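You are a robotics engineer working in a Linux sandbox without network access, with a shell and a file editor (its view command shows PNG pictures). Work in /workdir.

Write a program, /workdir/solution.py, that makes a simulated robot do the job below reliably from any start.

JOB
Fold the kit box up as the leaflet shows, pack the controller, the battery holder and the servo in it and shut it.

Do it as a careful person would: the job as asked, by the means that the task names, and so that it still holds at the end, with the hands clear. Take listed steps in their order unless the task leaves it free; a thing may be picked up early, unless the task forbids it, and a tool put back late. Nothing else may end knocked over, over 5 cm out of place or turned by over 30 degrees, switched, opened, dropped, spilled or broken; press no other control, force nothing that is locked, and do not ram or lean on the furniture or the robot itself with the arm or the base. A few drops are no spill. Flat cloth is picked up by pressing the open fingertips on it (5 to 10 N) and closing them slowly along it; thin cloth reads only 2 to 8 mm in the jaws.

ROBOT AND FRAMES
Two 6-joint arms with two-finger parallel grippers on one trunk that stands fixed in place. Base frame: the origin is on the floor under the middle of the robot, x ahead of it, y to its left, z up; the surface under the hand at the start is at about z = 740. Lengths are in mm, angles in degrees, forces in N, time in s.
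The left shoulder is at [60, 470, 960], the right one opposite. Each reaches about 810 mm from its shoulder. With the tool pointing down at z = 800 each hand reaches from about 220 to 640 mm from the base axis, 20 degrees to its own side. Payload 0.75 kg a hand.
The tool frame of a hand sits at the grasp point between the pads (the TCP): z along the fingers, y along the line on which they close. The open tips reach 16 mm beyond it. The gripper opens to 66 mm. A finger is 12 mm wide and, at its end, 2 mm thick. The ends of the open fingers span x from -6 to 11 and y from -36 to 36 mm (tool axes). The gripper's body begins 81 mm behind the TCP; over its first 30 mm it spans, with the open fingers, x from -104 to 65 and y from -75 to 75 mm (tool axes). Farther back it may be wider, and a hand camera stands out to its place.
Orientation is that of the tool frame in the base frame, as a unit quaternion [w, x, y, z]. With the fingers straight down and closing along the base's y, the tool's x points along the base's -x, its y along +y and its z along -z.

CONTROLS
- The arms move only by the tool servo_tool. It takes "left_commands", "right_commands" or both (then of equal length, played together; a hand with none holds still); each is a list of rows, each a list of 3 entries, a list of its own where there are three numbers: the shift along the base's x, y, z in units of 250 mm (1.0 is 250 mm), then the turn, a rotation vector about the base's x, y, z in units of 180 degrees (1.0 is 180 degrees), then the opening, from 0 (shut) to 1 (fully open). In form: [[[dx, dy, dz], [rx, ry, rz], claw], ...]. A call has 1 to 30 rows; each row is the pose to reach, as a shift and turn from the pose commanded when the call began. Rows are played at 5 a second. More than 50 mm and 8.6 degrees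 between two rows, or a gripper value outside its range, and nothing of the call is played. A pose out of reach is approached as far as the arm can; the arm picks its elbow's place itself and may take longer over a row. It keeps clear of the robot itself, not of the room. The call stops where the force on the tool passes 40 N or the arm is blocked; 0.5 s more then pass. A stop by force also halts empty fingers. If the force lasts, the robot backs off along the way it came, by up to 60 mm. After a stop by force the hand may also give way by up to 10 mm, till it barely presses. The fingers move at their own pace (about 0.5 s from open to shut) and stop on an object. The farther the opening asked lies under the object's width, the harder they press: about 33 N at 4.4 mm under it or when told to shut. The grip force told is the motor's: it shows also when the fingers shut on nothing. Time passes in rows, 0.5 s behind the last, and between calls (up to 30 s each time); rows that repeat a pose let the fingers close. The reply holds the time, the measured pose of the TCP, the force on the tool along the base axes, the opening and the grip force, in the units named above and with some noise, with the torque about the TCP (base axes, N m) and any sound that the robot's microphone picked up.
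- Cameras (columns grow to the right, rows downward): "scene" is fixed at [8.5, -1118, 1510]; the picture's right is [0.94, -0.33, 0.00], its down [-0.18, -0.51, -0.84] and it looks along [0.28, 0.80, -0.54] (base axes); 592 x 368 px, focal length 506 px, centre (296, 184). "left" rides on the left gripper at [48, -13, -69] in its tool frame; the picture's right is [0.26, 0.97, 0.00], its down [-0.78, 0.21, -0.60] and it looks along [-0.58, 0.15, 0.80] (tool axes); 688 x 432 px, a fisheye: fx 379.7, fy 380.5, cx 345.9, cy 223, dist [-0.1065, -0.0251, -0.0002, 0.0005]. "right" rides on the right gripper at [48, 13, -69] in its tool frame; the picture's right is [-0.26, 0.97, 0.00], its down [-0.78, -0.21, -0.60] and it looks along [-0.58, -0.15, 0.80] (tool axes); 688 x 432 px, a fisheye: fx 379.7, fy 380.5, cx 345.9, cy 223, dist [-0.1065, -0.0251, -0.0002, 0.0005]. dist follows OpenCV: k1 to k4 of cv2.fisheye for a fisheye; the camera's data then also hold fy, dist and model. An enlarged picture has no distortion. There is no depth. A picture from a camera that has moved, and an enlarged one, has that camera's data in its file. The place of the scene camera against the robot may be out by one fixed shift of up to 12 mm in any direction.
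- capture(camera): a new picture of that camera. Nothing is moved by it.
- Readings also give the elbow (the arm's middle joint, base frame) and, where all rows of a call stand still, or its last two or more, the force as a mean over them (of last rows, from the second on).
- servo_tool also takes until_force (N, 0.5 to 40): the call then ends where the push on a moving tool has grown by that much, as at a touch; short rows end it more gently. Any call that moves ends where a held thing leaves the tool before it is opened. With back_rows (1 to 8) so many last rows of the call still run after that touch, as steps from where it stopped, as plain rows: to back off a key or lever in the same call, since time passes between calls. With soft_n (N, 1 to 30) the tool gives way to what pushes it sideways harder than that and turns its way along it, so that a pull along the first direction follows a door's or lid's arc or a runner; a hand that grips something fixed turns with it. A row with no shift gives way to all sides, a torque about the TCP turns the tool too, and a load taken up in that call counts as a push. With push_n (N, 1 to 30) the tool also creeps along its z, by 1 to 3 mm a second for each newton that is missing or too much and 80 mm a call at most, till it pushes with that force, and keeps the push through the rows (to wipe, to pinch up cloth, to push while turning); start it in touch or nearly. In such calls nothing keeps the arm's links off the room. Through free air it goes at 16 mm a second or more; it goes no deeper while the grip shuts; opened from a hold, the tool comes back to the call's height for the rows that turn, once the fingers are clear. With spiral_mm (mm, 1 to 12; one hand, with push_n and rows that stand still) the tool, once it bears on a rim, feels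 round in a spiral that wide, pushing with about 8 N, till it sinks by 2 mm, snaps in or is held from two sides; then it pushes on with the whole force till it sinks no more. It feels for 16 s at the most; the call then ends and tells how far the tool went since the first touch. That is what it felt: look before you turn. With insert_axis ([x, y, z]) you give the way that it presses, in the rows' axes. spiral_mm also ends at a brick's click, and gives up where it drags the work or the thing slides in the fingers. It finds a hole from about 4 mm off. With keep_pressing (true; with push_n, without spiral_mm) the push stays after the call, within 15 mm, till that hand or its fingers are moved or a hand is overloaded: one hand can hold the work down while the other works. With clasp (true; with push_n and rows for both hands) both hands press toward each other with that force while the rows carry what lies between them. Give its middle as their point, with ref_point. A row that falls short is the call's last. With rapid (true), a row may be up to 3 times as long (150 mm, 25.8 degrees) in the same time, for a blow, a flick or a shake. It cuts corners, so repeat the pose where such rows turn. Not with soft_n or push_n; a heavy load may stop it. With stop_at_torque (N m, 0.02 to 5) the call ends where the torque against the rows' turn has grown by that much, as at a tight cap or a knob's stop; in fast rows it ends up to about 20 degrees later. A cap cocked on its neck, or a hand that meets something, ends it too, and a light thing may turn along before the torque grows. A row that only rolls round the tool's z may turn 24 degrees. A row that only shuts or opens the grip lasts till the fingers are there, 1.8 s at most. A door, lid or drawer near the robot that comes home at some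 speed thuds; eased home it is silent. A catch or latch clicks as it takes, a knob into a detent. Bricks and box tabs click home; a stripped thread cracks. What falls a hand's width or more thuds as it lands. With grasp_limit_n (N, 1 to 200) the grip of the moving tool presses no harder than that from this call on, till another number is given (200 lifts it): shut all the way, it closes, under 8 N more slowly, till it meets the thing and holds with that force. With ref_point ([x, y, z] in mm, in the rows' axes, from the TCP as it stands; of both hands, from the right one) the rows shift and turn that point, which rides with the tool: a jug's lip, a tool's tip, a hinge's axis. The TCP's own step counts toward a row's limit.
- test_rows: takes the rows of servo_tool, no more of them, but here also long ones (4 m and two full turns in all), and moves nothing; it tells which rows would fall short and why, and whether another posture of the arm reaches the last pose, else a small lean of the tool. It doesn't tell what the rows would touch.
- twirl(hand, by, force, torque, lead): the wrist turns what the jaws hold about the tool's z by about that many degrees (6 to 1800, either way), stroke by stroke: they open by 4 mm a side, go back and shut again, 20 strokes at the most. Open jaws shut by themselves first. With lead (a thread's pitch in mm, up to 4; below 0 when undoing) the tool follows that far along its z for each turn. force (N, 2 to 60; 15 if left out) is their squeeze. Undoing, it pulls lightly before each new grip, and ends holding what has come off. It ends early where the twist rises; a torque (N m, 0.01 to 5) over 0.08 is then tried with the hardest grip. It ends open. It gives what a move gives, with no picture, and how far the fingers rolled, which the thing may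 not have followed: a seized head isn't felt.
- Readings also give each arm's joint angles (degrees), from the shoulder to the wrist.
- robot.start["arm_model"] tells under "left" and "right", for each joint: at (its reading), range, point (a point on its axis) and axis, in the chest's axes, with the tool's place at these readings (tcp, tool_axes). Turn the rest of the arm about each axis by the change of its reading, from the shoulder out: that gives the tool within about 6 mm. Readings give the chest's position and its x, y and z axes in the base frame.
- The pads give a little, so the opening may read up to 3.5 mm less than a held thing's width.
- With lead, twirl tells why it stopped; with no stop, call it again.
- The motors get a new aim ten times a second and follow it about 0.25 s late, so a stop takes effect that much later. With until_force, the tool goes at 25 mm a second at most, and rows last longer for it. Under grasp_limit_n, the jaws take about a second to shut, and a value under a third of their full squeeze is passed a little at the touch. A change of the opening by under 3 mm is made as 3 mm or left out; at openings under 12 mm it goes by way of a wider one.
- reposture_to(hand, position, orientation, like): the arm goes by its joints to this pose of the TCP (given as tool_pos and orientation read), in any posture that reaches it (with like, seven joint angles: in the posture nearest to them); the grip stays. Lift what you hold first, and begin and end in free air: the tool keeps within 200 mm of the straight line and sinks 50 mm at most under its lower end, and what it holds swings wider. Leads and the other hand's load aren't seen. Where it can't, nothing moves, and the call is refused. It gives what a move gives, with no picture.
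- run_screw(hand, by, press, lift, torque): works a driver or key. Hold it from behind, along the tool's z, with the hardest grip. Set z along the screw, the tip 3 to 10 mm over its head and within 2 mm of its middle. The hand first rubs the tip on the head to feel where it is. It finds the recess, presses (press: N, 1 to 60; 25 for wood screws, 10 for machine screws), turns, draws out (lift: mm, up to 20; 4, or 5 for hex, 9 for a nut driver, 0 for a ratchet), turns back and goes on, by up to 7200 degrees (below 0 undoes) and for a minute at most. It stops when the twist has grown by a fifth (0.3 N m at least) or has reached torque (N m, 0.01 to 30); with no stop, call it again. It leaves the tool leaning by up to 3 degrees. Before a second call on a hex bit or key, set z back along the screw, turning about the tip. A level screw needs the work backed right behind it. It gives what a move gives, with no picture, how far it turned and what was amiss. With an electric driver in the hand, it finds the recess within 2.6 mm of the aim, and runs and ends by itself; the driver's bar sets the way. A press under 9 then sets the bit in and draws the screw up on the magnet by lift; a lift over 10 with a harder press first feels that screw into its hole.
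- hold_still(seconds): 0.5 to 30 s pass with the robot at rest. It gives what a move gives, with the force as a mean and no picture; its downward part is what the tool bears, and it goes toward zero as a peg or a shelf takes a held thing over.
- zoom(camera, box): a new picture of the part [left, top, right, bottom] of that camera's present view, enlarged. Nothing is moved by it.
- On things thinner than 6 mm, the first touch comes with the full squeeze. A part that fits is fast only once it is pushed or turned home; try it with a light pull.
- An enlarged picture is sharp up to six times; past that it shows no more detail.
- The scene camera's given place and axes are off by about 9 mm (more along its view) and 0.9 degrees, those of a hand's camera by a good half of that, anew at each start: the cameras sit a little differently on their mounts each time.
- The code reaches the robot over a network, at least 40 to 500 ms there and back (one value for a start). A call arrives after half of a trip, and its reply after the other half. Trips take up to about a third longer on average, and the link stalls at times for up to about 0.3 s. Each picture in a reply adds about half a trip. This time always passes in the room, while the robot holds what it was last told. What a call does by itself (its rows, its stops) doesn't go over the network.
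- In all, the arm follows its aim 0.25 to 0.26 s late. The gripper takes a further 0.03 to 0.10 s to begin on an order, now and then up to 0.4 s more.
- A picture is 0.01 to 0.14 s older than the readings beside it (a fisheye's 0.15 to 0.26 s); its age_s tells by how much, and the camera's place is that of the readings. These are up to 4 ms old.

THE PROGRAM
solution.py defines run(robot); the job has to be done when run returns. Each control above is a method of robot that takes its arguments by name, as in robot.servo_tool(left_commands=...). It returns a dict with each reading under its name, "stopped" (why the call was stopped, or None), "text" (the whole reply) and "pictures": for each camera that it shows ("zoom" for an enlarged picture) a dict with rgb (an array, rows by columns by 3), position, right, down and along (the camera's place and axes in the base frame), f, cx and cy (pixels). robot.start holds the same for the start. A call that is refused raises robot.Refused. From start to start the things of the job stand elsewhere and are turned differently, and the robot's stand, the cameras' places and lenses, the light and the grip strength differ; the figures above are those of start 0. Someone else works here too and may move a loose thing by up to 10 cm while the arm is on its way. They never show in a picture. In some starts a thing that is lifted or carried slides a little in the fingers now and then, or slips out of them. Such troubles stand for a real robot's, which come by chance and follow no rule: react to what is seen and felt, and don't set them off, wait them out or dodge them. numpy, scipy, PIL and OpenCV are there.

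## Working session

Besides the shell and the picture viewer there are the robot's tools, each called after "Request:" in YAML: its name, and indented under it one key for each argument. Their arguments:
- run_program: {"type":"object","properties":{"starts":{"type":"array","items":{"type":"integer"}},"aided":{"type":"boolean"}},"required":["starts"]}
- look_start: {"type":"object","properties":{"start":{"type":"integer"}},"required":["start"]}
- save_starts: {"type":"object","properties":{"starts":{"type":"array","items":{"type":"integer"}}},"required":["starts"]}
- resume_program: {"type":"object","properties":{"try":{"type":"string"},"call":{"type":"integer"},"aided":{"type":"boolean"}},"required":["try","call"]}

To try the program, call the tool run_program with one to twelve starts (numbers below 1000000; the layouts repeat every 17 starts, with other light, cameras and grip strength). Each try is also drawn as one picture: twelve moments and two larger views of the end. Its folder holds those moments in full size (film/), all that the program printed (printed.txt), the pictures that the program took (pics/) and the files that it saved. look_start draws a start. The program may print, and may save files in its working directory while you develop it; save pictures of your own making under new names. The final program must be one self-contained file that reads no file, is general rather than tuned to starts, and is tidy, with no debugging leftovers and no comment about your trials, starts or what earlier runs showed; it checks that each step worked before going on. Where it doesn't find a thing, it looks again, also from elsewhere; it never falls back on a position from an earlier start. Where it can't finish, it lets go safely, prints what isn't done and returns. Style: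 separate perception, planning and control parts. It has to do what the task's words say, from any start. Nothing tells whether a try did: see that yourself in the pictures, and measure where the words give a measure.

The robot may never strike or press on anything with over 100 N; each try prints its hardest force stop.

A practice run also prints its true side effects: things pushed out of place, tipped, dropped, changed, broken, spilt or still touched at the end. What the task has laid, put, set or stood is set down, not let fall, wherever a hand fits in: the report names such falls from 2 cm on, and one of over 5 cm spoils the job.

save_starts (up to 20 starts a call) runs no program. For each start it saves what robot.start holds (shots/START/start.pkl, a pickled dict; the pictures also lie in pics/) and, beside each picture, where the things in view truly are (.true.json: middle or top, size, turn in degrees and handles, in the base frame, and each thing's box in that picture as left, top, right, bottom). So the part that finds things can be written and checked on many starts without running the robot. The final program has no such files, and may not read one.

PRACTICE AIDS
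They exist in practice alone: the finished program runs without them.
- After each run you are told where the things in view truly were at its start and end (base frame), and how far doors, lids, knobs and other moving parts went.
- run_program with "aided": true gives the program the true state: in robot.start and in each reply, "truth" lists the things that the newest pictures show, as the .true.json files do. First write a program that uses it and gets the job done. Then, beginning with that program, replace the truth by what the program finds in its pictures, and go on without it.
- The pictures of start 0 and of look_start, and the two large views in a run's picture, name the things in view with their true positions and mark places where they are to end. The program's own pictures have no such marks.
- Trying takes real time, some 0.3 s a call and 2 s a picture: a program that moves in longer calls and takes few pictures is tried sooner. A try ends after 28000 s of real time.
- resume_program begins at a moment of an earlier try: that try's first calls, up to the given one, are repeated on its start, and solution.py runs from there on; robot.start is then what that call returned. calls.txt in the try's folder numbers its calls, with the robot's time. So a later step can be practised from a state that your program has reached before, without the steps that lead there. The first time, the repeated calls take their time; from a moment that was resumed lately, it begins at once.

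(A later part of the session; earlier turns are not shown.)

```bash
cd /workdir && cat src/c_control.py && cat dev/exp.py
```

```text
# ----------------------------------------------------------------------------------------
# Control
# ----------------------------------------------------------------------------------------

Waypoint = namedtuple("Waypoint", "pose opening speed push", defaults=[np.zeros(3)])
ROWS_PER_SECOND = 5
ROWS_PER_CALL = 30
FAST, BRISK, SLOW, CREEP = 160.0, 70.0, 35.0, 15.0


class Stopped(Failed):
    """A move was stopped by the robot."""


class Trailing:
    """Learns how far an arm's joints come to rest from their command.

    A joint stays behind by its friction's play and sags under the arm's weight. The command itself
    is known only up to a fixed shift and turn, since rows are relative. A Kalman filter estimates
    [shift 3, turn 3, play 6, the shoulder's play by load 1, bias 6, sag 4] from the ends of moves
    through free air."""

    def __init__(self, side):
        self.side = side
        self.x = np.r_[1, 0, 8, 0, -0.3, 0, 0.16, 0.5, 0.5, 0.11, 0.21, 0.2, 0.06, np.zeros(6), 0.13, 0.1, 0.26, 0.05]
        self.P = np.diag(np.r_[2, 2, 4, 0.4, 0.2, 0.2, 0.03, 0.1, 0.07, [0.04] * 3, 0.01, [0.07] * 6,
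                               0.015, 0.02, 0.08, 0.1] ** 2)

    def offsets(self, q, sense):
        """Matrix from play, bias and sag to the joints' offsets."""
        load = weight_torques(self.side, q)
        return np.hstack([-np.diag(sense), -np.diag(load * sense)[:, 1:2], np.eye(6), np.diag(load)[:, 1:5]])

    def command(self, q, sense, push):
        """Pose to command so that the joints, turning in the given sense, arrive at q and the
        fingertips push with the given force."""
        aim = q - self.offsets(q, sense) @ self.x[6:]
        if push.any():
            aim += push @ jacobian(self.side, q)[:3] / JOINT_STIFFNESS
        pose = forward(self.side, aim)
        return Pose(pose.p - self.x[:3], pose.R @ turn(-self.x[3:6]))

    def learn(self, wanted, sense, reached):
        back = np.linalg.inv(jacobian(self.side, wanted))
        H = np.hstack([back[:, :3], back[:, 3:] @ forward(self.side, wanted).R, self.offsets(wanted, sense)])
        noise = back @ np.diag([0.65] * 3 + [0.25] * 3) ** 2 @ back.T + np.diag(0.07 + (sense == 0) * 0.7) ** 2
        self.P += np.diag(np.r_[[0.1] * 3, np.zeros(10), [0.02] * 3, [0.04] * 3, np.zeros(4)] ** 2)
        gain = self.P @ H.T @ np.linalg.inv(H @ self.P @ H.T + noise)
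        self.x = self.x + gain @ wrap(reached - wanted)
        self.P = self.P - gain @ H @ self.P

    def doubt_command(self):
        self.P[:6, :6] += np.diag([3.0] * 3 + [0.4] * 3) ** 2


class Arm:
    """One arm: turns paths of the true hand into rows for the motors."""

    def __init__(self, name, start, calibration):
        self.name, self.side, self.calibration = name, SIDES[name], calibration
        self.trailing = Trailing(self.side)
        self.note(start)
        self.commanded = Pose(read_pose(start, name).p, DOWN)
        self.goal, self.opening, self.push = self.pose, min(self.width, FULL_OPENING), np.zeros(3)
        self.wanted, self.sense, self.jaws = self.q, np.zeros(6), self.opening

    def note(self, reply):
        self.q = inverse(self.side, read_pose(reply, self.name))
        self.width = reply[self.name + "_gripper_width"]
        self.force = np.array(reply[self.name + "_force"])

    @property
    def pose(self):
        """Where the hand truly is."""
        return self.calibration.hand(self.q)

    def margin(self, pose):
        return joint_margin(self.calibration.joints(pose))

    def sample(self, path):
        """Hand poses and openings along the path, one for each row."""
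        samples, pose, opening, push = [], self.goal, self.opening, self.push
        for point in path:
            twist = pose.twist_to(point.pose)
            length = max(np.linalg.norm(twist[:3]), np.linalg.norm(twist[3:] @ pose.R * [3.5, 3.5, 1.8]))
            count = max(1, int(np.ceil(length / point.speed * ROWS_PER_SECOND - 0.2)))
            samples += [(pose.nudged(twist * part), opening + (point.opening - opening) * part, push + (point.push - push) * part)
                        for part in np.arange(1, count + 1) / count]
            pose, opening, push = point.pose, point.opening, point.push
        return samples

    def rows(self, samples):
        """Rows for one call, each joint led by its play."""
        rows, origin = [], self.commanded @ Pose(-TCP_TO_TIP)
        for pose, opening, push in samples:
            q = self.calibration.joints(pose) if np.abs(self.goal.twist_to(pose)).max() > 1e-3 else self.wanted
            moving = np.abs(q - self.wanted) > 0.04
            self.sense = np.where(moving, np.sign(q - self.wanted), self.sense)
            self.wanted = np.where(moving, q, self.wanted)
            self.commanded = self.trailing.command(self.wanted, self.sense, push)
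            twist = origin.twist_to(self.commanded @ Pose(-TCP_TO_TIP))
            if abs(opening - self.jaws) > 3 or not 0 < opening < FULL_OPENING:
                self.jaws = float(min(opening, FULL_OPENING) * (opening > 7))
            rows.append([(twist[:3] / 250).tolist(), (twist[3:] / 180).tolist(), self.jaws / FULL_OPENING])
            self.goal, self.opening, self.push = pose, opening, push
        return rows

    def rebase(self):
        """A stop leaves a command that just holds the hand where it is."""
        self.trailing.doubt_command()
        self.commanded = self.trailing.command(self.q, np.zeros(6), np.zeros(3))

    def give_up_goal(self):
        self.goal, self.push, self.wanted, self.sense = self.pose, np.zeros(3), self.q, np.zeros(6)


class Motion:
    """Plays paths on one arm or on both together."""

    def __init__(self, robot, calibrations):
        self.robot = robot
        self.arms = {name: Arm(name, robot.start, calibrations[name]) for name in SIDES}
        self.clicks = 0

    def play(self, paths, free=False, **options):
        """Follow {arm name: [Waypoint]}. With free, the paths end in free air and the arms'
        trailing is learnt there."""
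        samples = {name: self.arms[name].sample(path) for name, path in paths.items()}
        count = max(map(len, samples.values())) + (2 if free else 0)
        for name, poses in samples.items():
            if min(self.arms[name].margin(pose) for pose, _, _ in poses[::-2]) < min(0, joint_margin(self.arms[name].q) - 2):
                raise Failed(f"the {name} arm cannot reach")
            poses += [poses[-1]] * (count - len(poses))
        done = 0
        while done < count:
            size = -(-(count - done) // -(-(count - done) // ROWS_PER_CALL))
            reply = self.send({name: poses[done:done + size] for name, poses in samples.items()}, options)
            reason = reply["stopped"] or next((key for key in reply if "out of reach" in key), None)
            done += self.carry_on(reason, samples, count) if reason else size
        for name in paths if free else ():
            arm = self.arms[name]
            arm.trailing.learn(arm.wanted, arm.sense, arm.q)

    def send(self, samples, options):
        before = {name: self.arms[name].commanded for name in samples}
        rows = {name + "_commands": self.arms[name].rows(poses) for name, poses in samples.items()}
        try:
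            reply = self.robot.servo_tool(rapid=True, **rows, **options)
        except self.robot.Refused as refusal:
            for name, commanded in before.items():
                self.arms[name].commanded = commanded
                self.arms[name].give_up_goal()
            raise Stopped(str(refusal)) from refusal
        self.clicks += sum(key.count("click") + str(value).count("click") for key, value in reply.items() if "heard" in key)
        for arm in self.arms.values():
            arm.note(reply)
        return reply

    def carry_on(self, reason, samples, count):
        """The rows played before a stop. Card that gives between the fingers reads as a lost load,
        after which both arms take their paths and pushes up again; any other stop is raised."""
        row = re.search(r"row (\d+).*left the tool", reason)
        for name, arm in self.arms.items():
            arm.rebase()
            samples.setdefault(name, [(arm.goal, arm.opening, arm.push)] * count)
            if not row:
                arm.give_up_goal()
        if not row:
            raise Stopped(reason)
        return max(1, int(row[1]))
def exp(j,r):
    def st(l): log(l,r.true(),j.arms['left'].width, r.lastr['left_finger_force'])
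    j.start_front()
    path = roll_in(j.tracker.angles["front"], 0)
    def at(inner, height, outer=HALF_DEPTH + 1.5,lean=0): return tip((0, inner, height), attitude(0,-10,lean), outer - inner, SLOW, -ALONG_V)
    def shut(lean,v=WALL_V,z=12): return tip((0, v, z), attitude(0,-10,lean), 0, SLOW)
    j.do(left=path); st('rolled')
    j.do(left=[at(62, 15), at(66, 13), at(74, 13)] + [shut(0,80)]*3); st('bite1')
    j.do(left=dwell(at(55, 13, 100), 0.8)+[at(58, 11,lean=-3), at(64, 11,lean=-5), at(72, 11,lean=-5)]+[shut(-5,80)]*3); st('bite2')
    for l in (0,5,10,15):
        j.do(left=[shut(l,81,13)]*2); st(l)
        if j.arms['left'].width<11: break
    j.do(left=[shut(0)]); st('back')
    if j.arms['left'].width<11:
        j.do(right=[lifted(HOLD_FLOOR["right"][0], 28)]); j.do(left=seat_wall(), squeeze=5); st('seated')
        for hinge, doubt in (("front", 15), ("top", 2), ("inner", 2)): j.tracker.folded(hinge, 90, doubt)
        todo(j,10)
```

```bash
cd /workdir && cat src/a_model.py
```

```text
"""Folds a roll-end kit box, packs three parts in it and shuts it.

Parts of this file: models (arms, hands, box), perception, control, planning, job.
The box frame has its origin in the middle of the box's floor, on the table: u runs
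across the box away from the robot, v towards the double front wall, z up.
"""
import re
from collections import namedtuple
from contextlib import suppress
from functools import cache, partial
from itertools import product

import cv2
import numpy as np
from scipy.linalg import block_diag
from scipy.ndimage import median_filter, minimum_filter1d
from scipy.optimize import least_squares
from scipy.spatial import cKDTree
from scipy.spatial.transform import Rotation

# ----------------------------------------------------------------------------------------
# Models: frames
# ----------------------------------------------------------------------------------------

TABLE_Z = 740.0
UP = np.array([0.0, 0.0, 1.0])
DOWN = np.diag([-1.0, 1.0, -1.0])


class Failed(Exception):
    """A step of the job cannot be completed."""


def turn(vector):
    """Rotation matrix of a rotation vector in degrees."""
    return cv2.Rodrigues(np.radians(np.asarray(vector, float)))[0]


def turn_of(matrix):
    """Rotation vector in degrees of a rotation matrix."""
    return Rotation.from_matrix(matrix).as_rotvec(degrees=True)


def about_x(angle):
    return turn([angle, 0, 0])


def about_y(angle):
    return turn([0, angle, 0])


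def about_z(angle):
    return turn([0, 0, angle])


def sin(angle):
    return np.sin(np.radians(angle))


def cos(angle):
    return np.cos(np.radians(angle))


def heading(x, y):
    return np.degrees(np.arctan2(y, x))


def wrap(angle, period=360.0):
    return (angle + period / 2) % period - period / 2


def unit(vectors):
    return vectors / (np.linalg.norm(vectors, axis=-1, keepdims=True) + 1e-12)


class Pose:
    """A rigid frame: origin p and axes R."""

    def __init__(self, p=(0, 0, 0), R=np.eye(3)):
        self.p, self.R = np.array(p, float), np.array(R, float)

    def __matmul__(self, other):
        return Pose(self.p + self.R @ other.p, self.R @ other.R)

    def inverse(self):
        return Pose(-self.p @ self.R, self.R.T)

    def apply(self, points):
        return np.asarray(points, float) @ self.R.T + self.p

    def local(self, points):
        return (np.asarray(points, float) - self.p) @ self.R

    def shifted(self, shift):
        return Pose(self.p + shift, self.R)

    def nudged(self, twist):
        """Shifted by twist[:3] and turned about its own origin by twist[3:]."""
        return Pose(self.p + twist[:3], turn(twist[3:]) @ self.R)

    def twist_to(self, other):
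        return np.r_[other.p - self.p, turn_of(other.R @ self.R.T)]


def on_table(place):
    """Frame for a place (x, y, yaw) on the table, or (x, y, yaw, height) over it."""
    return Pose([place[0], place[1], TABLE_Z + sum(place[3:])], about_z(place[2]))


# ----------------------------------------------------------------------------------------
# Models: arms and hands. A hand's pose is that of the point midway between its fingertips.
# ----------------------------------------------------------------------------------------

SIDES = {"left": -1, "right": 1}
OTHER = {"left": "right", "right": "left"}
UPPER_ARM = np.array([60.0, 0.0, 300.0])
FOREARM = 300.0
TCP_TO_TIP = np.array([2.5, 0.0, 16.0])
WRIST_TO_TIP = TCP_TO_TIP + [0.0, 0.0, 199.7]
FULL_OPENING = 66.0
JOINT_LOW = np.array([-170.0, -100.0, 20.0, -170.0, 10.0, -172.0])
JOINT_HIGH = np.array([170.0, 68.0, 175.0, 170.0, 124.0, 172.0])
JOINT_STIFFNESS = np.array([58.0, 52.0, 79.0, 21.0, 21.0, 15.0])  # N mm per square degree
PLATFORM_EDGE, PLATFORM_TOP = 172.0, 832.0


def shoulder(side):
    return np.array([60.0, -470.0 * side, 960.0])


def linkage(side, q):
    """A point on each joint's axis, the axes and the hand's pose for the six joint angles."""
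    base = about_z(side * q[0])
    elbow = shoulder(side) + base @ about_y(q[1]) @ UPPER_ARM
    forearm = base @ about_y(q[1] + q[2]) @ about_z(side * q[3])
    wrist = elbow + FOREARM * forearm[:, 2]
    hand = forearm @ about_y(q[4]) @ about_z(side * q[5])
    points = np.array([shoulder(side), shoulder(side), elbow, wrist, wrist, wrist])
    axes = np.array([side * UP, base[:, 1], base[:, 1], side * forearm[:, 2], forearm[:, 1], side * hand[:, 2]])
    return points, axes, Pose(wrist + hand @ WRIST_TO_TIP, hand)


def forward(side, q):
    return linkage(side, q)[2]


def jacobian(side, q):
    """Shift and turn of the hand for a degree of each joint."""
    points, axes, hand = linkage(side, q)
    return np.hstack([np.radians(np.cross(axes, hand.p - points)), axes]).T


def weight_torques(side, q):
    """What the arm's own weight puts on each joint, in N m."""
    points, axes, hand = linkage(side, q)
    foot, elbow, wrist = points[1:4]
    centres = np.array([(foot + 2 * elbow) / 3, 0.65 * elbow + 0.35 * wrist, 0.15 * elbow + 0.85 * wrist,
                        wrist + 45 * hand.R[:, 2], wrist + hand.R @ [-15, 0, 110]])
    carried = np.triu(np.ones((6, 5)), -1) * [0.8, 0.8, 0.32, 0.4, 0.7]
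    levers = carried @ centres - carried.sum(1)[:, None] * points
    return (axes * np.cross(levers, -0.00981 * UP)).sum(1)


def inverse(side, pose):
    """Joint angles, elbow up, for a hand pose; the arm is stretched if it is too far."""
    wrist = pose.p - pose.R @ WRIST_TO_TIP - shoulder(side)
    upper, crank = np.linalg.norm(UPPER_ARM), heading(UPPER_ARM[2], UPPER_ARM[0])
    reach = min(np.linalg.norm(wrist), upper + FOREARM - 0.01)
    bend = np.degrees(np.arccos((reach**2 - upper**2 - FOREARM**2) / (2 * upper * FOREARM)))
    rise = np.degrees(np.arccos((reach**2 + upper**2 - FOREARM**2) / (2 * upper * reach)))
    swing = heading(wrist[0], wrist[1])
    lean = heading(wrist[2], np.hypot(wrist[0], wrist[1])) - rise
    M = (about_z(swing) @ about_y(lean + bend)).T @ pose.R
    pitch = heading(M[2, 2], np.hypot(M[0, 2], M[1, 2]))
    return np.array([side * swing, lean - crank, bend + crank,
                     side * heading(M[0, 2], M[1, 2]), pitch, side * heading(-M[2, 0], M[2, 1])])


def joint_margin(q):
    """Degrees by which the joint nearest to the end of its range stays within it."""
    return min((q - JOINT_LOW).min(), (JOINT_HIGH - q).min())


def read_pose(reply, name):
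    """Hand pose as the motors tell it."""
    w, x, y, z = reply[name + "_orientation"]
    return Pose(reply[name + "_tool_pos"], Rotation.from_quat([x, y, z, w]).as_matrix()) @ Pose(TCP_TO_TIP)


@cache
def hand_hull(opening):
    """Points over the surface of the fingers, their rail, the cameras and the wrist, in the hand's frame."""
    points = [(x, s * (opening / 2 + y), -h) for s in (-1, 1) for h in range(0, 90, 14)
              for x in (-5 - 0.33 * min(h, 67), 5 + 0.3 * min(h, 67)) for y in (0.1 * h, 2.4 + 0.42 * min(h, 56))]
    for low, high in (((-21, -75, 90), (17, 75, 114)), ((17, -33, 85), (63, 33, 110)),
                      ((-113, -21, 112), (-21, 21, 160)), ((-32, -35, 114), (28, 35, 240))):
        grid = [np.linspace(a, b, 2 + (b - a) // 25) for a, b in zip(low, high)]
        points += [(x, y, -h) for x in grid[0] for y in grid[1] for h in grid[2]]
    return np.array(points)


def finger_outline(opening):
    """Points on the fingers' edges as the hand camera sees them, the edges' directions and
    a point within each finger, in the hand's frame."""
    points, along, within = [], [], []
    for s in (-1, 1):
        y = s * opening / 2
        edges = (([5.0, y + 2.35 * s, 0], [0.202, 0.43 * s, -1], np.linspace(2, 36, 14)),
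                 ([-4.8, y - 0.12 * s, 0], [-0.368, 0.104 * s, -1], np.linspace(2, 50, 16)),
                 ([0, y - 0.12 * s, 0], [1, 0, 0], np.linspace(-3, 3, 8)))
        for start, direction, steps in edges:
            points += [np.array(start) + step * np.array(direction) for step in steps]
            along += [direction] * len(steps)
            within += [[0, y + 2 * s, -10]] * len(steps)
    return np.array(points), np.array(along, float), np.array(within, float)


# ----------------------------------------------------------------------------------------
# Models: the box, as panels that hinge on each other. Outlines are those of the flat blank.
# ----------------------------------------------------------------------------------------

CARD = 2.8
HALF_WIDTH = 91.5
HALF_DEPTH = 86.6
WALL = 51.0
EAR_CREASE = 83.2
INNER_CREASE = 144.5
WING_CREASE = 86.8
WING = 42.2
LID = 163.0
FLAP = 43.4
LID_CREASE = HALF_DEPTH + WALL
FLAP_CREASE = LID_CREASE + LID

Panel = namedtuple("Panel", "parent crease outward outline")


def _panel(parent, crease, outward, outline, mirror=1):
    flip = np.array([mirror, 1, 1])
    return Panel(parent, np.array([*crease, CARD / 2]) * flip, np.array([*outward, 0.0]) * flip,
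                 np.array([(*corner, CARD / 2) for corner in outline[::mirror]]) * flip)


def _both_halves(half):
    return half + [(-u, v) for u, v in half[::-1]]


ACROSS = {1: "far", -1: "near"}


def side_name(s):
    return ACROSS[s] + " side"


def ear_name(s, end):
    return ACROSS[s] + (" front ear" if end > 0 else " back ear")


def _panels():
    panels = {
        "floor": _panel(None, (0, HALF_DEPTH), (0, -1), _both_halves([(91.5, -86.6), (91.5, 86.6)])),
        "front": _panel("floor", (0, HALF_DEPTH), (0, 1), _both_halves([(92.5, 86.6), (92.5, 137.6)])),
        "top": _panel("front", (0, LID_CREASE), (0, 1), _both_halves([(88.5, 137.6), (88.2, 144.5)])),
        "inner": _panel("top", (0, INNER_CREASE), (0, 1), _both_halves(
            [(88.2, 144.5), (85.5, 195.4), (67, 195.4), (65, 198.2), (35, 198.2), (33, 195.4)])),
        "back": _panel("floor", (0, -HALF_DEPTH), (0, -1), _both_halves([(91, -137.6), (91, -86.6)])),
        "lid": _panel("back", (0, -LID_CREASE), (0, -1), _both_halves([(86.8, -300.6), (86.8, -137.6)])),
        "flap": _panel("lid", (0, -FLAP_CREASE), (0, -1), _both_halves([(70, -344), (82, -300.6)])),
    }
    for s, name in ACROSS.items():
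        side = side_name(s)
        panels[side] = _panel("floor", (HALF_WIDTH, 0), (1, 0),
                              [(91.5, -83.2), (142.3, -83.2), (142.3, 83.2), (91.5, 83.2)], s)
        panels[ear_name(s, 1)] = _panel(side, (118, EAR_CREASE), (0, 1), [
            (94.7, 83.2), (140, 83.2), (140, 125), (130, 144.5), (94.7, 144.5)], s)
        panels[ear_name(s, -1)] = _panel(side, (118, -EAR_CREASE), (0, -1), [
            (94.7, -142), (130, -142), (140, -122.5), (140, -83.2), (94.7, -83.2)], s)
        panels[name + " wing"] = _panel("lid", (WING_CREASE, -219), (1, 0), [
            (86.8, -295), (129, -278.5), (129, -192), (114, -164), (103.5, -152), (96, -147), (86.8, -145)], s)
    return panels


PANELS = _panels()
HINGES = list(PANELS)
SLOTS = [_panel(None, (0, 0), (0, 1), [(33, 79), (33, 83.5), (67, 83.5), (67, 79)], s).outline for s in (1, -1)]
TRAY_HINGES = [name for name in HINGES if name.endswith(("front", "top", "inner", "side", "ear"))]


def fold_axis(name):
    outward = PANELS[name].outward
    return np.array([outward[1], -outward[0], 0.0])


def chain_of(name):
    """A panel and all that lie between it and the table."""
    return [name] + chain_of(PANELS[name].parent) if name else []


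def panel_frames(angles):
    """For each panel the motion from the flat blank to its folded place, in the box frame."""
    frames = {}
    for name in HINGES:
        panel = PANELS[name]
        R = turn(angles[name] * fold_axis(name))
        frames[name] = frames.get(panel.parent, Pose()) @ Pose(panel.crease - R @ panel.crease, R)
    return frames


def hinge_lines(frames):
    """A point on each crease and its axis, in the box frame."""
    return (np.array([frames[name].apply(PANELS[name].crease) for name in HINGES]),
            np.array([frames[name].R @ fold_axis(name) for name in HINGES]))
```

```bash
cd /workdir && cat src/b_tracking.py src/b_things.py
```

```text
# ----------------------------------------------------------------------------------------
# Perception: the box, found by fitting the rims of its panels to the edges of the card
# ----------------------------------------------------------------------------------------

class CardEdges:
    """The places in a picture where pale card ends in a brown cut or against the table."""

    TURN_WEIGHT = 25.0

    def __init__(self, picture):
        blue = picture.smooth[..., 2]
        rows, columns = np.nonzero(cv2.Canny(blue.astype(np.uint8), 40, 60, L2gradient=True))
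        slope = np.gradient(cv2.GaussianBlur(blue, (0, 0), 1.0))
        normals = -unit(np.stack([slope[1][rows, columns], slope[0][rows, columns]], axis=1))

        def off_card(inside, near, far, outside):
            def warm(colour):
                ratio = (colour + 1) / (inside + 1)
                return (ratio[..., 2] < 0.75) & (ratio[..., 0] > 1.2 * ratio[..., 2])
            return (near - far)[..., 2] * is_pale(inside) * (warm(far) | warm(outside))

        pixels, peak = strongest_step(picture, np.stack([columns, rows], axis=1), normals, 1.5, off_card)
        keep = (peak > 18) & ~value_at(grown(picture.dark_masses(), 4), pixels)
        self.pixels, self.normals = pixels[keep], normals[keep]
        self.tree = cKDTree(np.hstack([self.pixels, self.TURN_WEIGHT * self.normals]))

    def nearest(self, pixels, normals):
        """For each pixel the nearest like edge: how far along the normal, and how far in all."""
        if not len(self.pixels):
            return np.zeros(len(pixels)), np.full(len(pixels), np.inf)
        index = self.tree.query(np.hstack([pixels, self.TURN_WEIGHT * normals]))[1]
        step = self.pixels[index] - pixels
        across = (step * normals).sum(1)
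        beside = np.maximum(np.linalg.norm(step - across[:, None] * normals, axis=1) - 4, 0)
        alike = (self.normals[index] * normals).sum(1) > 0.85
        return across, np.where(alike, np.hypot(across, beside), np.inf)


class Rims:
    """Points along the outlines of all panels, and which of them a camera can make out."""

    CORNER = np.array([-160, -360])

    def __init__(self):
        self.map = np.full((580, 320), -1, np.int32)
        loops = [(k, panel.outline) for k, panel in enumerate(PANELS.values())]
        for k, outline in loops:
            cv2.fillPoly(self.map, [np.rint(outline[:, :2] - self.CORNER).astype(np.int32)], k)
        loops += [(0, slot) for slot in SLOTS]
        for slot in SLOTS:
            cv2.fillPoly(self.map, [np.rint(slot[:, :2] - self.CORNER).astype(np.int32)], -1)
        samples = [(k, a + unit(b - a) * step, unit(b - a))
                   for k, outline in loops for a, b in zip(outline, np.roll(outline, -1, axis=0))
                   for length in [np.linalg.norm(b - a)] if length > 10
                   for step in np.linspace(4, length - 4, int(length / 5))]
        self.panel, self.points, self.along = map(np.array, zip(*samples))
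        self.outward = np.cross(self.along, UP)
        self.cut = self.panel_at(self.points + 1.6 * self.outward) < 0
        self.moved_by = np.array([[hinge in chain_of(name) for hinge in HINGES] for name in PANELS])[self.panel]

    def panel_at(self, points):
        cell = np.rint(points[:, :2] - self.CORNER).clip(0, np.array(self.map.shape[::-1]) - 1).astype(int)
        return self.map[cell[:, 1], cell[:, 0]]

    def first_card(self, frames, eye, points):
        """How far beyond each point the ray from the eye first meets a panel."""
        distance = np.linalg.norm(points - eye, axis=1)
        nearest = np.full(len(points), np.inf)
        for k, frame in enumerate(frames.values()):
            origin, rays = frame.local(eye), (points - eye) @ frame.R / distance[:, None]
            length = (CARD / 2 - origin[2]) / (rays[:, 2] + 1e-9)
            hit = (length > 0) & (self.panel_at(origin + length[:, None] * rays) == k)
            nearest = np.where(hit, np.minimum(nearest, length), nearest)
        return nearest - distance

    def seen_from(self, eye, frames):
        """Indices, places, directions along and out of the rim points that show from the eye."""
        R = np.array([frame.R for frame in frames.values()])[self.panel]
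        points, along, outward = (np.einsum("nij,nj->ni", R, v) for v in (self.points, self.along, self.outward))
        points += np.array([frame.p for frame in frames.values()])[self.panel]
        back = unit(eye - points)
        facing = (back * R[:, :, 2]).sum(1)
        points += (R[:, :, 2] * np.sign(facing)[:, None] + 0.6 * outward * ~self.cut[:, None]) * CARD / 2
        before_table = np.isinf(self.first_card(frames, eye, points + 2.5 * outward))
        shows_cut = self.cut & ((back * outward).sum(1) > 0.25)
        index = np.nonzero((self.first_card(frames, eye, points) > -1) & (np.abs(facing) > 0.06)
                           & (before_table | shows_cut))[0]
        return index, points[index], along[index], outward[index]


RIMS = Rims()
Sighting = namedtuple("Sighting", "camera angles information support count")


class BoxFit:
    """Fits the camera's pose in the box frame and the hinge angles to one picture."""

    def __init__(self, picture):
        self.picture, self.edges = picture, CardEdges(picture)
        open_view = is_pale(picture.smooth) | is_table(picture.smooth)
        self.clear = cv2.blur(open_view.astype(np.float32), (21, 21), borderType=cv2.BORDER_CONSTANT) > 0.55

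    def match(self, camera, angles):
        """The rim points in clear view, with their distances to the picture's edges."""
        index, points, along, outward = RIMS.seen_from(camera.p, panel_frames(angles))
        pixels, normals = edge_normals(lambda at: self.picture.project(camera.local(at)), points, along, points + outward)
        keep = value_at(self.clear, pixels)
        return index[keep], points[keep], pixels[keep], normals[keep], *self.edges.nearest(pixels[keep], normals[keep])

    def agreement(self, camera, angles, tolerance, hinge=None):
        """Rim points that lie on an edge, less half of those that do not."""
        index, *_, distance = self.match(camera, angles)
        if hinge:
            distance = distance[RIMS.moved_by[index, HINGES.index(hinge)]]
        return (1.5 * np.exp(-(distance / tolerance) ** 2) - 0.5).sum()

    def refine(self, camera, angles, prior, scales):
        """Robust Gauss-Newton steps; the prior is (camera, angles, information matrix). At the
        finest scale only those panels count of whose rim a good part is found."""
        for scale in scales:
            index, points, pixels, normals, across, distance = self.match(camera, angles)
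            slope = np.stack([((self.picture.project(camera.local(points + step)) - pixels) * normals).sum(1)
                              for step in 0.1 * np.eye(3)], axis=1) * 10
            pivots, axes = hinge_lines(panel_frames(angles))
            swing = (np.cross(axes, points[:, None] - pivots) * slope[:, None]).sum(2) * RIMS.moved_by[index]
            J = np.hstack([-slope, -np.radians(np.cross(points - camera.p, slope)), np.radians(swing)])
            noise = 1.0 + (1.0 + 2.0 * ~RIMS.cut[index]) * np.linalg.norm(slope, axis=1) * 0.5
            weight = 1 / (1 + (distance / scale) ** 2) ** 2 / (noise**2 + scale**2 / 4)
            on_edge, panel = distance < 1.0 + 1.2 * np.linalg.norm(slope, axis=1), RIMS.panel[index]
            if scale <= 2:
                weight *= (np.bincount(panel, on_edge - 0.4) > 1.5)[panel]
            information = J.T @ (J * weight[:, None])
            astray = np.r_[prior[0].twist_to(camera), [angles[name] - prior[1][name] for name in HINGES]]
            step = np.linalg.solve(information + prior[2], J.T @ (weight * across) - prior[2] @ astray)
            camera, angles = camera.nudged(step[:6]), {name: angles[name] + by for name, by in zip(HINGES, step[6:])}
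        return Sighting(camera, angles, information, on_edge.sum() / max(len(index), 1), int(on_edge.sum()))

    def sight(self, camera, angles, covariance):
        """The best fit near a guess with the given covariance."""
        prior = (camera, angles, np.linalg.inv(covariance))
        rough = self.refine(camera, angles, prior, (30, 20, 12, 8))
        camera, angles = rough.camera, rough.angles
        for name, doubt in zip(HINGES, np.sqrt(np.diag(covariance)[6:])):
            if doubt > 4:
                tried = [angles[name], *(prior[1][name] + np.arange(-2.5 * doubt, 2.5 * doubt, 3.0))]
                angles[name] = max(tried, key=lambda angle: self.agreement(camera, {**angles, name: angle}, 5, name)
                                   - ((angle - prior[1][name]) / doubt) ** 2)
        return self.refine(camera, angles, prior, (8, 5, 3, 2.5, 2))


def locate_box(picture, camera, angles, near, yaws):
    """The box's rough place: where its outline best matches the picture laid out on the table."""
    view = top_view(picture, camera)
    pale, table = np.float32(is_pale(view)), np.float32(is_table(view))
    frames, half, best = panel_frames(angles), 100, (-np.inf, None)
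    for yaw in yaws:
        box, inside = on_table([*near[:2], yaw]), np.zeros((2 * half + 1,) * 2, np.uint8)
        for name, panel in PANELS.items():
            rays = box.apply(frames[name].apply(panel.outline)) - camera.p
            shadow = camera.p + rays * (TABLE_Z - camera.p[2]) / np.minimum(rays[:, 2:], -20)
            cv2.fillPoly(inside, [np.rint((shadow - box.p)[:, 1::-1] / CELL + half).astype(np.int32)], 1)
        around = grown(inside, 4) & (inside == 0)
        score = sum(cv2.filter2D(evidence, -1, np.float32(mask), borderType=cv2.BORDER_CONSTANT)
                    for evidence, mask in ((0.3 * pale - table, inside), (table - pale, around)))
        cell = np.unravel_index(score.argmax(), score.shape)
        if score[cell] > best[0]:
            best = (score[cell], np.array([*TABLE_CELLS[cell][:2], yaw]))
    return best[1]


class Tracker:
    """A Kalman filter over both arms' calibrations, the box's place and its hinge angles."""

    SCATTER = np.diag([1.0] * 3 + [0.25] * 3 + [0.2] * len(HINGES)) ** 2

    def __init__(self, calibrations):
        self.calibrations = calibrations
        own, size = 3 + len(HINGES), len(Calibration.SPREAD)
        self.parts = {name: slice(own + k * size, own + (k + 1) * size) for k, name in enumerate(SIDES)}
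        self.x = np.zeros(own + 2 * size)
        self.P = np.diag(np.r_[np.full(own, 0.2), Calibration.SPREAD, Calibration.SPREAD] ** 2)

    @property
    def place(self):
        return self.x[:3].copy()

    @property
    def box(self):
        return on_table(self.x[:3])

    @property
    def angles(self):
        return dict(zip(HINGES, self.x[3:]))

    def doubt(self, hinge):
        return np.sqrt(np.diag(self.P)[3 + HINGES.index(hinge)])

    def assume(self, index, value, doubt):
        self.x[index], self.P[index], self.P[:, index] = value, 0, 0
        self.P[index, index] = doubt**2

    def moved(self, place, doubt):
        """The box is now within so many mm of the place."""
        for index, share in enumerate((1, 1, 0.35)):
            self.assume(index, place[index], doubt * share)

    def folded(self, hinge, angle, doubt):
        self.assume(3 + HINGES.index(hinge), angle, doubt)

    def expected(self, name, q, x):
        """The camera's pose in the box frame for a state, and the matrix of its and the angles' slopes."""
        def camera(state):
            return on_table(state[:3]).inverse() @ self.calibrations[name].camera(q, state[self.parts[name]])

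        pose, H = camera(x), np.eye(len(self.SCATTER), len(x), -3)
        for k in [0, 1, 2, *range(len(x))[self.parts[name]]]:
            H[:6, k] = pose.twist_to(camera(x + 0.01 * (np.arange(len(x)) == k))) * 100
        return pose, H

    def sight(self, fit, q):
        """The best fit to a picture near the present state, with that state."""
        camera, H = self.expected(fit.picture.camera, q, self.x)
        return fit.sight(camera, self.angles, H @ self.P @ H.T + self.SCATTER), self.x.copy(), self.P.copy()

    def absorb(self, name, q, sighting):
        x = self.x
        for _ in range(2):
            camera, H = self.expected(name, q, x)
            weight = np.linalg.inv(H @ self.P @ H.T + self.SCATTER)
            misfit = np.r_[camera.twist_to(sighting.camera), list(sighting.angles.values()) - x[3:3 + len(HINGES)]]
            x = self.x + self.P @ H.T @ weight @ (misfit + H @ (x - self.x))
        learnt = weight - weight @ np.linalg.inv(weight + sighting.information) @ weight
        self.x, self.P = x, self.P - self.P @ H.T @ learnt @ H @ self.P
        self.P = (self.P + self.P.T) / 2
        for name, part in self.parts.items():
            self.calibrations[name].errors = x[part].copy()

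    def update(self, picture):
        """Update from a hand camera's picture and tell whether the box showed. Unless it shows
        clearly where it is expected, all of the picture is searched, as it may have been moved."""
        fit, calibration = BoxFit(picture), self.calibrations[picture.camera]
        q = calibration.joints_at(picture)
        tried = [self.sight(fit, q)]
        if tried[0][0].count < 35 or tried[0][0].support < 0.65:
            search = partial(locate_box, picture, calibration.camera(q), self.angles)
            place = search(self.place, self.place[2] + np.arange(-42, 43, 6))
            self.moved(search(place, place[2] + np.arange(-6, 7, 2)), 15)
            tried.append(self.sight(fit, q))
        for least, (self.sighting, self.x, self.P) in reversed(list(zip((0.48, 0.7), tried))):
            if self.sighting.count >= 35 and self.sighting.support >= least:
                self.absorb(picture.camera, q, self.sighting)
                return True
        return False


# ----------------------------------------------------------------------------------------
# Perception: the three parts, each found by a coloured mark, and the room on the table
# ----------------------------------------------------------------------------------------

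def blue_case(rgb):
    return [(rgb[..., 2] > 1.25 * rgb[..., 0]) & (rgb[..., 2] > rgb[..., 0] + 18)]


def green_cells(rgb):
    return [shrunk(grown(rgb[..., 1] > 1.2 * np.maximum(rgb[..., 0], rgb[..., 2]) + 8, 8), 8)]


def red_label(rgb):
    """Red with white print on it, at several levels: only a narrow dark rim parts it from the table."""
    lit = np.where(rgb[..., 0] > 1.1 * rgb[..., 1], rgb[..., 0] - 0.4 * rgb[..., 1], 0)
    return [lit > level for level in (140, 120, 103, 88, 75, 63, 52)]


Part = namedtuple("Part", "masks level depth size on_black width")
PARTS = {"battery holder": Part(green_cells, 16, 3, (68.5, 36), False, 40),
         "servo": Part(red_label, 20, 0, (21, 33), True, 40),
         "controller": Part(blue_case, 20, 20, (73, 49), False, 50)}


def black_share(picture, contour):
    """How much of the band round an outline is black."""
    inside = cv2.drawContours(np.zeros(picture.smooth.shape[:2], np.uint8), [contour], 0, 1, cv2.FILLED) > 0
    red = picture.smooth[..., 0]
    return (red[grown(inside, 3) & ~grown(inside, 1)] < 0.55 * np.median(red[inside])).mean()


def fit_mark(picture, camera, part, contour, height):
    """Misfit and place of a part at a height, if the outline is its mark. A colour that runs down
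    the part's sides to some depth widens the outline towards the camera."""
    outline = np.float32(picture.on_level(camera, contour[:, 0], part.level + height))
    centre, size, yaw = cv2.minAreaRect(outline)
    fits = []
    for sides, turned in ((size, yaw), (size[::-1], yaw + 90)):
        mark = on_table([*centre, turned, part.level + height])
        eye, excess = mark.local(camera.p), np.subtract(sides, part.size)
        widened = excess.clip(0, np.abs(eye[:2]) * part.depth / (abs(eye[2]) + part.depth))
        misfit = np.abs(excess - widened).max() / (2 + np.linalg.norm(eye) / 100)
        middle = mark.apply([*(-np.sign(eye[:2]) * widened / 2), 0])
        fits.append((misfit + (cv2.contourArea(outline) < 0.8 * np.prod(size)), (*middle[:2], wrap(turned, 180), height)))
    return min(fits)


def find_part(picture, camera, part, heights=(0.0,)):
    """The part's place (x, y, yaw, height), if its whole mark shows while it lies at one of
    the heights, most likely the first. It is gripped across that yaw."""
    best, found = 1.0, None
    for mask in part.masks(picture.smooth):
        contours, nesting = cv2.findContours(np.uint8(mask), cv2.RETR_CCOMP, cv2.CHAIN_APPROX_NONE)
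        outer = [contour for k, contour in enumerate(contours) if len(contour) >= 40 and nesting[0, k, 3] < 0]
        for contour, height in product(outer, heights):
            misfit, place = fit_mark(picture, camera, part, contour, height)
            misfit += abs(height - heights[0]) / 50
            if misfit < best and (not part.on_black or black_share(picture, contour) > 0.45):
                best, found = misfit, np.array(place)
    return found


class Room:
    """What the hand cameras have shown of the table: where it is bare, and where the leaflet's
    stand, which leans away from the robot, has its foot."""

    LEAN, NEAREST_FOOT, FAR = 0.68, 440.0, 2000.0

    def __init__(self):
        self.table, self.pale = np.zeros((2, *TABLE_CELLS.shape[:2]), bool)
        self.foot = np.full(TABLE_CELLS.shape[1], self.FAR)

    @staticmethod
    def cells(points):
        cells = np.rint((np.asarray(points)[..., :2] - TABLE_CELLS[0, 0, :2]) / CELL)
        return cells.clip(0, np.array(TABLE_CELLS.shape[:2]) - 1).astype(np.int32)

    def add_blank(self, box):
        """What lies under the flat blank is no part of the stand."""
        covered = np.zeros(self.table.shape, np.uint8)
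        for panel in PANELS.values():
            cv2.fillPoly(covered, [self.cells(box.apply(panel.outline))[:, ::-1]], 1)
        self.table |= grown(covered, 1)

    def add(self, picture, camera):
        view, x = top_view(picture, camera), TABLE_CELLS[..., 0]
        steep = np.linalg.norm(TABLE_CELLS - camera.p, axis=-1) < 2.4 * (camera.p[2] - TABLE_Z)
        self.table |= steep & is_table(view)
        self.pale |= steep & is_pale(view)
        stand = grown(shrunk(self.pale & ~self.table & (x > self.NEAREST_FOOT), 4), 4)
        behind_table = np.roll(shrunk(self.table, 1), 4, axis=0)
        self.foot = minimum_filter1d(median_filter(np.where(stand & behind_table, x, self.FAR).min(0), 11), 7)

    def clearance(self, points):
        """How far each point stays in front of the stand."""
        return self.foot[self.cells(points)[..., 1]] + self.LEAN * (points[..., 2] - TABLE_Z) - points[..., 0]

    def has_shown(self, points):
        """Whether most of the table round each of the points has been seen."""
        return (cv2.blur(np.float32(self.table | self.pale), (45, 45))[tuple(self.cells(points).T)] > 0.8).all()

    def bare_spots(self, radius):
        """Points on the table with nothing but table around them."""
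        return TABLE_CELLS[::4, ::4][shrunk(self.table, round(radius / CELL))[::4, ::4]]
```

```bash
cd /workdir && cat src/b_perception.py; cat dev/build.py; ls dev; cat dev/m.sh; cat dev/harness.py 2>/dev/null
```

```text
# ----------------------------------------------------------------------------------------
# Perception: pictures and calibration
# ----------------------------------------------------------------------------------------

CELL = 4.0
TABLE_CELLS = np.stack(np.meshgrid(np.arange(60, 860, CELL), np.arange(-760, 760, CELL), [TABLE_Z], indexing="ij"),
                       axis=-1)[:, :, 0]


class Picture:
    """A picture with its lens and the camera pose that came with it."""

    def __init__(self, camera, data):
        self.camera = camera
        self.smooth = cv2.GaussianBlur(np.asarray(data["rgb"], np.float32), (0, 0), 0.7)
        axes = np.stack([data["right"], data["down"], data["along"]], axis=1)
        self.told = Pose(data["position"], Rotation.from_matrix(axes).as_matrix())
        self.focal = np.array([data["f"], data.get("fy", data["f"])])
        self.fisheye = data.get("dist") if data.get("model") == "fisheye" else None
        self.centre = np.array([data["cx"], data["cy"]]) - (0.5 if self.fisheye is None else 0.0)

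    def project(self, points):
        """Pixels of points in the camera's frame."""
        if self.fisheye is None:
            return self.centre + self.focal * points[..., :2] / np.maximum(points[..., 2:], 1.0)
        radius = np.hypot(points[..., :1], points[..., 1:2]) + 1e-9
        return self.centre + self.focal * points[..., :2] * self.bent(np.arctan2(radius, points[..., 2:])) / radius

    def bent(self, angle):
        return angle * np.polyval([*self.fisheye[::-1], 1.0], np.minimum(angle, 1.3) ** 2)

    def on_level(self, camera, pixels, height):
        """Where the rays of a hand camera's pixels meet the level at a height over the table."""
        flat, angles = (pixels - self.centre) / self.focal, np.linspace(0, 1.3, 200)
        angle = np.interp(np.linalg.norm(flat, axis=1), self.bent(angles), angles)[:, None]
        rays = np.hstack([unit(flat) * np.sin(angle), np.cos(angle)]) @ camera.R.T
        return (camera.p + rays * (TABLE_Z + height - camera.p[2]) / np.minimum(rays[:, 2:], -0.05))[:, :2]

    def profiles(self, pixels, normals, reach):
        """Colours along the normals through the pixels, every half pixel."""
        steps = np.arange(-reach, reach + 0.1, 0.5)
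        at = (pixels[:, None] + steps[None, :, None] * normals[:, None]).astype(np.float32)
        return steps, cv2.remap(self.smooth, at[..., 0], at[..., 1], cv2.INTER_LINEAR, borderValue=(np.nan,) * 3)

    def dark_masses(self):
        """Where the robot's own black limbs show."""
        return grown(shrunk(self.smooth.max(-1) < 70, 6), 6)


def top_view(picture, camera):
    """The picture laid out on the table's cells."""
    at = picture.project(camera.local(TABLE_CELLS)).astype(np.float32)
    return cv2.remap(picture.smooth, at[..., 0], at[..., 1], cv2.INTER_LINEAR)


def grown(mask, radius):
    return cv2.dilate(np.uint8(mask), cv2.getStructuringElement(cv2.MORPH_ELLIPSE, (2 * radius + 1,) * 2)) > 0


def shrunk(mask, radius):
    return ~grown(~mask, radius)


def edge_normals(project, points, along, outside):
    """Pixels of edge points and the edges' normals there, towards the outside points."""
    pixels = project(points)
    tangent = unit(project(points + along) - pixels)
    normals = np.stack([tangent[:, 1], -tangent[:, 0]], axis=1)
    return pixels, normals * np.where(((project(outside) - pixels) * normals).sum(1) < 0, -1, 1)[:, None]


def strongest_step(picture, pixels, normals, reach, strength):
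    """Along each normal the place where strength(inside, just inside, just outside, outside)
    of the colours peaks, and that peak."""
    steps, colours = picture.profiles(pixels, normals, reach + 4)
    score = np.nan_to_num(strength(colours[:, :-16], colours[:, 6:-10], colours[:, 10:-6], colours[:, 16:]))
    best, row = score.argmax(1).clip(1, score.shape[1] - 2), np.arange(len(score))
    before, peak, after = score[row, best - 1], score[row, best], score[row, best + 1]
    fine = np.clip(0.25 * (before - after) / (before - 2 * peak + after - 1e-6), -0.25, 0.25)
    return pixels + normals * (steps[best + 8] + fine)[:, None], peak * (peak >= before) * (peak >= after)


def value_at(mask, pixels):
    """A mask's values at the pixels; False outside of it."""
    cell = np.rint(pixels + 1).clip(0, np.array(mask.shape[::-1]) + 1).astype(int)
    return np.pad(mask, 1)[cell[..., 1], cell[..., 0]]


def brightness(rgb):
    return rgb @ np.float32([0.4, 0.5, 0.1])


def is_table(rgb):
    red, green, blue = np.moveaxis(np.float32(rgb), -1, 0)
    return (red > 1.3 * green) & (red > 1.3 * blue) & (red > 45) & (green < 2.1 * blue)


def is_pale(rgb):
    rgb = np.float32(rgb)
    return (rgb.min(-1) > 0.62 * rgb.max(-1)) & (rgb[..., 1] > 85)


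class Calibration:
    """How one arm and its camera differ from what the robot tells."""

    SPREAD = np.r_[1.2, 0.8, 0.8, 2.5, 2.5, 2.0, [2.0] * 3, 0.4, 0.4, 0.4, 0.4, [0.6] * 3, [0.25] * 3]

    def __init__(self, name, start):
        self.side = SIDES[name]
        self.told_mount = read_pose(start, name).inverse() @ Picture(name, start["pictures"][name]).told
        self.mount, self.seated = self.told_mount, False
        self.errors = np.zeros(len(self.SPREAD))

    def hand(self, q, errors=None):
        """True hand pose for the motors' angles. The errors are the joints' zeros, the shift
        and tilt of the arm's foot, the bending of two links and the camera's seat."""
        e = self.errors if errors is None else errors
        bending = np.array([0, e[11] * (q[1] - 35) / 30, e[12] * (q[2] - 75) / 30, 0, 0, 0])
        foot = Pose(shoulder(self.side))
        return foot.nudged(np.r_[e[6:11], 0]) @ foot.inverse() @ forward(self.side, q + e[:6] + bending)

    def joints(self, pose):
        """The motors' angles for a true hand pose."""
        ideal = inverse(self.side, pose)
        q = ideal - self.errors[:6]
        for _ in range(2):
            q = q + wrap(ideal - inverse(self.side, self.hand(q)))
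        return q

    def joints_at(self, picture):
        return inverse(self.side, picture.told @ self.told_mount.inverse())

    def camera(self, q, errors=None):
        e = self.errors if errors is None else errors
        return self.hand(q, e) @ Pose().nudged(e[13:]) @ self.mount

    def camera_of(self, picture):
        return self.camera(self.joints_at(picture))

    def seat_camera(self, picture):
        """Find how the camera sits from the outline of the fully open fingers."""
        points, along, within = finger_outline(FULL_OPENING)
        twist, weights = np.zeros(6), 0.3 / np.array([4, 4, 6, 0.5, 0.5, 0.5])

        def seen(twist, at=points):
            return picture.project(self.told_mount.nudged(twist).local(at))

        def off_finger(inside, near, far, _):
            return brightness(far - near) * (brightness(inside) < 65)

        for reach in (40, 25, 12, 6, 3):
            pixels, normals = edge_normals(lambda at: seen(twist, at), points, along, within)
            found, peak = strongest_step(picture, pixels, -normals, reach, off_finger)
            fit = least_squares(lambda t: np.r_[((seen(t) - found) * normals).sum(1)[peak > 15], t * weights],
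                                twist, loss="soft_l1", f_scale=reach / 10)
            twist = fit.x
        if (np.abs(fit.fun[:-6]) < 0.8).sum() >= 0.75 * len(points):
            self.mount, self.seated = self.told_mount.nudged(twist), True
import sys,glob,base64
src=''.join(open(f).read() for f in sorted(glob.glob('/workdir/src/*.py')))
if len(sys.argv)>1:
    src+=open('/workdir/dev/harness.py').read()
    src+='STATE=%r\n'%(base64.b64encode(open(sys.argv[2],'rb').read()) if len(sys.argv)>2 else None)
    src+=open(sys.argv[1]).read()
open('/workdir/solution.py','w').write(src); compile(src,'s','exec')
build.py
cal1.py
cal2.py
cal3.py
cal4.py
cal5.py
clear.py
core.py
dr.sh
dry.py
dry2.py
e1.py
exp.py
exp_close.py
exp_close2.py
exp_pack.py
exp_tab.py
fing1.py
fing2.py
geo.py
harness.py
id1.py
id2.py
id3.py
id4.py
l.sh
last.sh
leaf.json
lib0.py
lidlib.py
logs.sh
m.sh
mont.py
ortho0.py
ortho4.png
parts1.py
parts2.py
plat.py
plat2.py
room1.py
room2.py
t.py
top1.py
v1.py
v2.py
vis0.py
# m.sh RUN FROMSTEP [TOSTEP] [file]: compact log
f=$(ls -d /workdir/runs/$1* | tail -1)/${4:-moves.txt}
sed -n "/^## $2 /,/^## $((${3:-98}+1)) /p" $f | grep -v '^STATE' | sed -E 's/ +/ /g; s/\[ /[/g; s/ \]/]/g; s/ tilt 0//; s/stopped in //; s/: the held thing left.*/ slip/; s/\. / /g; s/\.\]/]/g'


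import pickle, base64, traceback, sys, types, time
np.set_printoptions(precision=1, suppress=True, linewidth=200)
def tname(n): return 'kit box '+{'front':'front wall','top':'wall top','inner':'inner wall','back':'back wall','flap':'lid flap'}.get(n,n.replace('far','left').replace('near','right').replace('wing','lid wing'))
def short(n): return ''.join(w[0] for w in n.split()) if ' ' in n else n
_log=open('log.txt','w'); _ml=open('moves.txt','w')
def log(*a): print(*a,file=_log,flush=True); print(*a,file=_ml,flush=True)
STD=('stopped','text','t','truth','pictures','chest position','chest axes','taken')
PICS=[]; LOOKS=[]; J=[None]
class Spy:
    def __init__(s,robot): s.n=0; s.t=0; s.attach(robot); s.scene={**robot.start['pictures']['scene'],'rgb':np.zeros((4,4,3))}
    def attach(s,robot): s.r=robot; s.start=robot.start; s.Refused=robot.Refused; s.truth=robot.start.get('truth')
    def __getstate__(s): return dict(n=s.n,t=s.t,scene=s.scene)
    def __setstate__(s,d): s.__dict__.update(d)
    def __getattr__(s,name):
        if name.startswith('__'): raise AttributeError(name)
        def f(**kw):
            r=getattr(s.r,name)(**kw); s.n+=1; s.truth=r.get('truth'); s.t=r.get('t',s.t)
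            if 'left_force' in r: s.lastr=r
            odd=[f'{k}: {v}' for k,v in r.items() if k not in STD and not k.startswith(('left_','right_')) and 'joints allow' not in k and 'times' not in k and not k.startswith('stop') and 'mean' not in k]
            if r['stopped'] or odd: log('  !!',s.n,(r['stopped'] or '')[:110],str(odd)[:200])
            for c,p in r['pictures'].items(): PICS.append((s.n,kw.get('camera'),p,s.truth)); cv2.imwrite(f'c{s.n:03d}_{c}.jpg',p['rgb'][...,::-1])
            return r
        return f
    def true(s):
        t={x['name']:x for x in s.truth or []}; b=t.get('kit box')
        return (f"box {b['centre']} {wrap(b['yaw']+180):.0f} tilt {b['tilt']} ".replace('.0','') if b else '')+' '.join(f"{short(h)}={t[tname(h)]['now']:.0f}" for h in HINGES if tname(h) in t and abs(t[tname(h)]['now'])>1.5)
    def snap(s,label,at=(0,0,25),size=330):
        pic=Picture('scene',s.scene); d=pic.told.local(J[0].tracker.box.apply(at)); u,v=pic.project(d); w=size/2*pic.focal[0]/d[2]
        s.zoom(camera='scene',box=[int(max(0,u-w)),int(max(0,v-w*.62)),int(min(592,u+w)),int(min(368,v+w*.62))]); log(f'[{s.n}] snap {label}:',s.true())
    def cam(s,c,label=''): s.capture(camera=c); log(f'[{s.n}] cam {label}:',s.true())
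_m=types.ModuleType('kit'); sys.modules['kit']=_m
def register():
    for k,v in list(globals().items()):
        if isinstance(v,type) and v.__module__==Pose.__init__.__module__ or isinstance(v,type) and issubclass(v,tuple) and hasattr(v,'_fields'):
            v.__module__='kit'; setattr(_m,k,v)
_update=Tracker.update
def _upd(s,picture,*a,**k):
    before=(s.x.copy(),s.P.copy()); t0=time.process_time(); ok=_update(s,picture,*a,**k); r=J[0].robot; t={x['name']:x for x in r.truth or []}; b=t.get('kit box')
    LOOKS.append(dict(n=r.n,x=before[0],P=before[1],after=s.x.copy(),ok=ok,sense=J[0].arms[picture.camera].sense,push=J[0].arms[picture.camera].push))
    log(f'[{r.n}] look {picture.camera[0]} {"ok" if ok else "FAIL"} {s.sighting.count} {s.sighting.support:.2f}',s.place,('T%d,%d,%d'%(*b['centre'][:2],wrap(b['yaw']+180)) if b else ''),' '.join(f"{short(h)}={a:.0f}"+('?' if s.doubt(h)>3 else '')+(f"/{t[tname(h)]['now']:.0f}" if tname(h) in t else '') for i,(h,a) in enumerate(s.angles.items()) if before[1][3+i,3+i]>4 or (tname(h) in t and abs(t[tname(h)]['now']-a)>3)))
    return ok
Tracker.update=_upd
_rows=Arm.rows; SAMP={}
def _r(s,samples): SAMP.setdefault(s.name,[]).extend(samples); return _rows(s,samples)
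Arm.rows=_r
_play=Motion.play; MOVES=[]
def _p(s,paths,free=False,**o):
    SAMP.clear()
    try: return _play(s,paths,free,**o)
    finally:
        B=J[0].tracker.box; r=s.robot
        MOVES.append(dict(n=r.n,x=J[0].tracker.x.copy(),s={n:[(p.p,p.R,g) for p,g,_ in SAMP.get(n,[(a.goal,a.opening,0)])] for n,a in s.arms.items()}))
        for n in paths:
            a=s.arms[n]; print(f'  {r.n} t{r.t:.0f} {n[0]}{"~" if free else " "}',B.local(a.pose.p).round().astype(int),'e',(a.pose.p-a.goal.p)@B.R,'F',(a.force@B.R).round().astype(int),f'w{a.width:.1f}',f"{getattr(r,'__dict__').get('lastr',{}).get(n+'_finger_force',0):.0f}N",file=_ml,flush=True)
Motion.play=_p
def save(name):
    j=J[0]; pickle.dump(j,open(f'state_{name}.pkl','wb')); log('STATE',name,'call',j.robot.n,'t',j.robot.t)
def run(robot):
    register()
    if STATE: j=pickle.loads(base64.b64decode(STATE)); j.robot.attach(robot)
    else: j=Job(Spy(robot))
    J[0]=j; T=j.tracker
    if len(T.x)<3+len(HINGES)+2*len(Calibration.SPREAD):
        T.x=np.insert(T.x,3,0); T.P=np.insert(np.insert(T.P,3,0,0),3,0,1); T.P[3,3]=.01; T.parts={n:slice(v.start+1,v.stop+1) for n,v in T.parts.items()}
    try: exp(j,j.robot)
    except Exception: log(*[f"{f.name}:{f.lineno}" for f in traceback.extract_tb(sys.exc_info()[2])[2:]],repr(sys.exc_info()[1])[:200])
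    pickle.dump(dict(pics=PICS,looks=LOOKS,moves=MOVES,cal=j.calibrations),open('rec.pkl','wb'))
def todo(j,a=0,b=99,retry=False):
    for k,(title,step) in list(enumerate(j.steps()))[a:b]:
        log('##',k,title)
        if retry: assert j.attempt(title,step)
        else: step()
        save(str(k+1))
    log('END',j.robot.true())
_scan=Job.scan
def _sc(s,picture):
    seen=_scan(s,picture); t={x['name']:x for x in s.robot.truth or []}
    if seen: print(f'[{s.robot.n}] scan',*[f"{n[:4]}{p[:3].round().astype(int)}"+('/%d,%d,%d'%(*t[n]['centre'][:2],wrap(t[n]['yaw']+90*(n=='servo'),180)) if n in t else '') for n,p in seen.items()],file=_ml,flush=True)
    return seen
Job.scan=_sc
```

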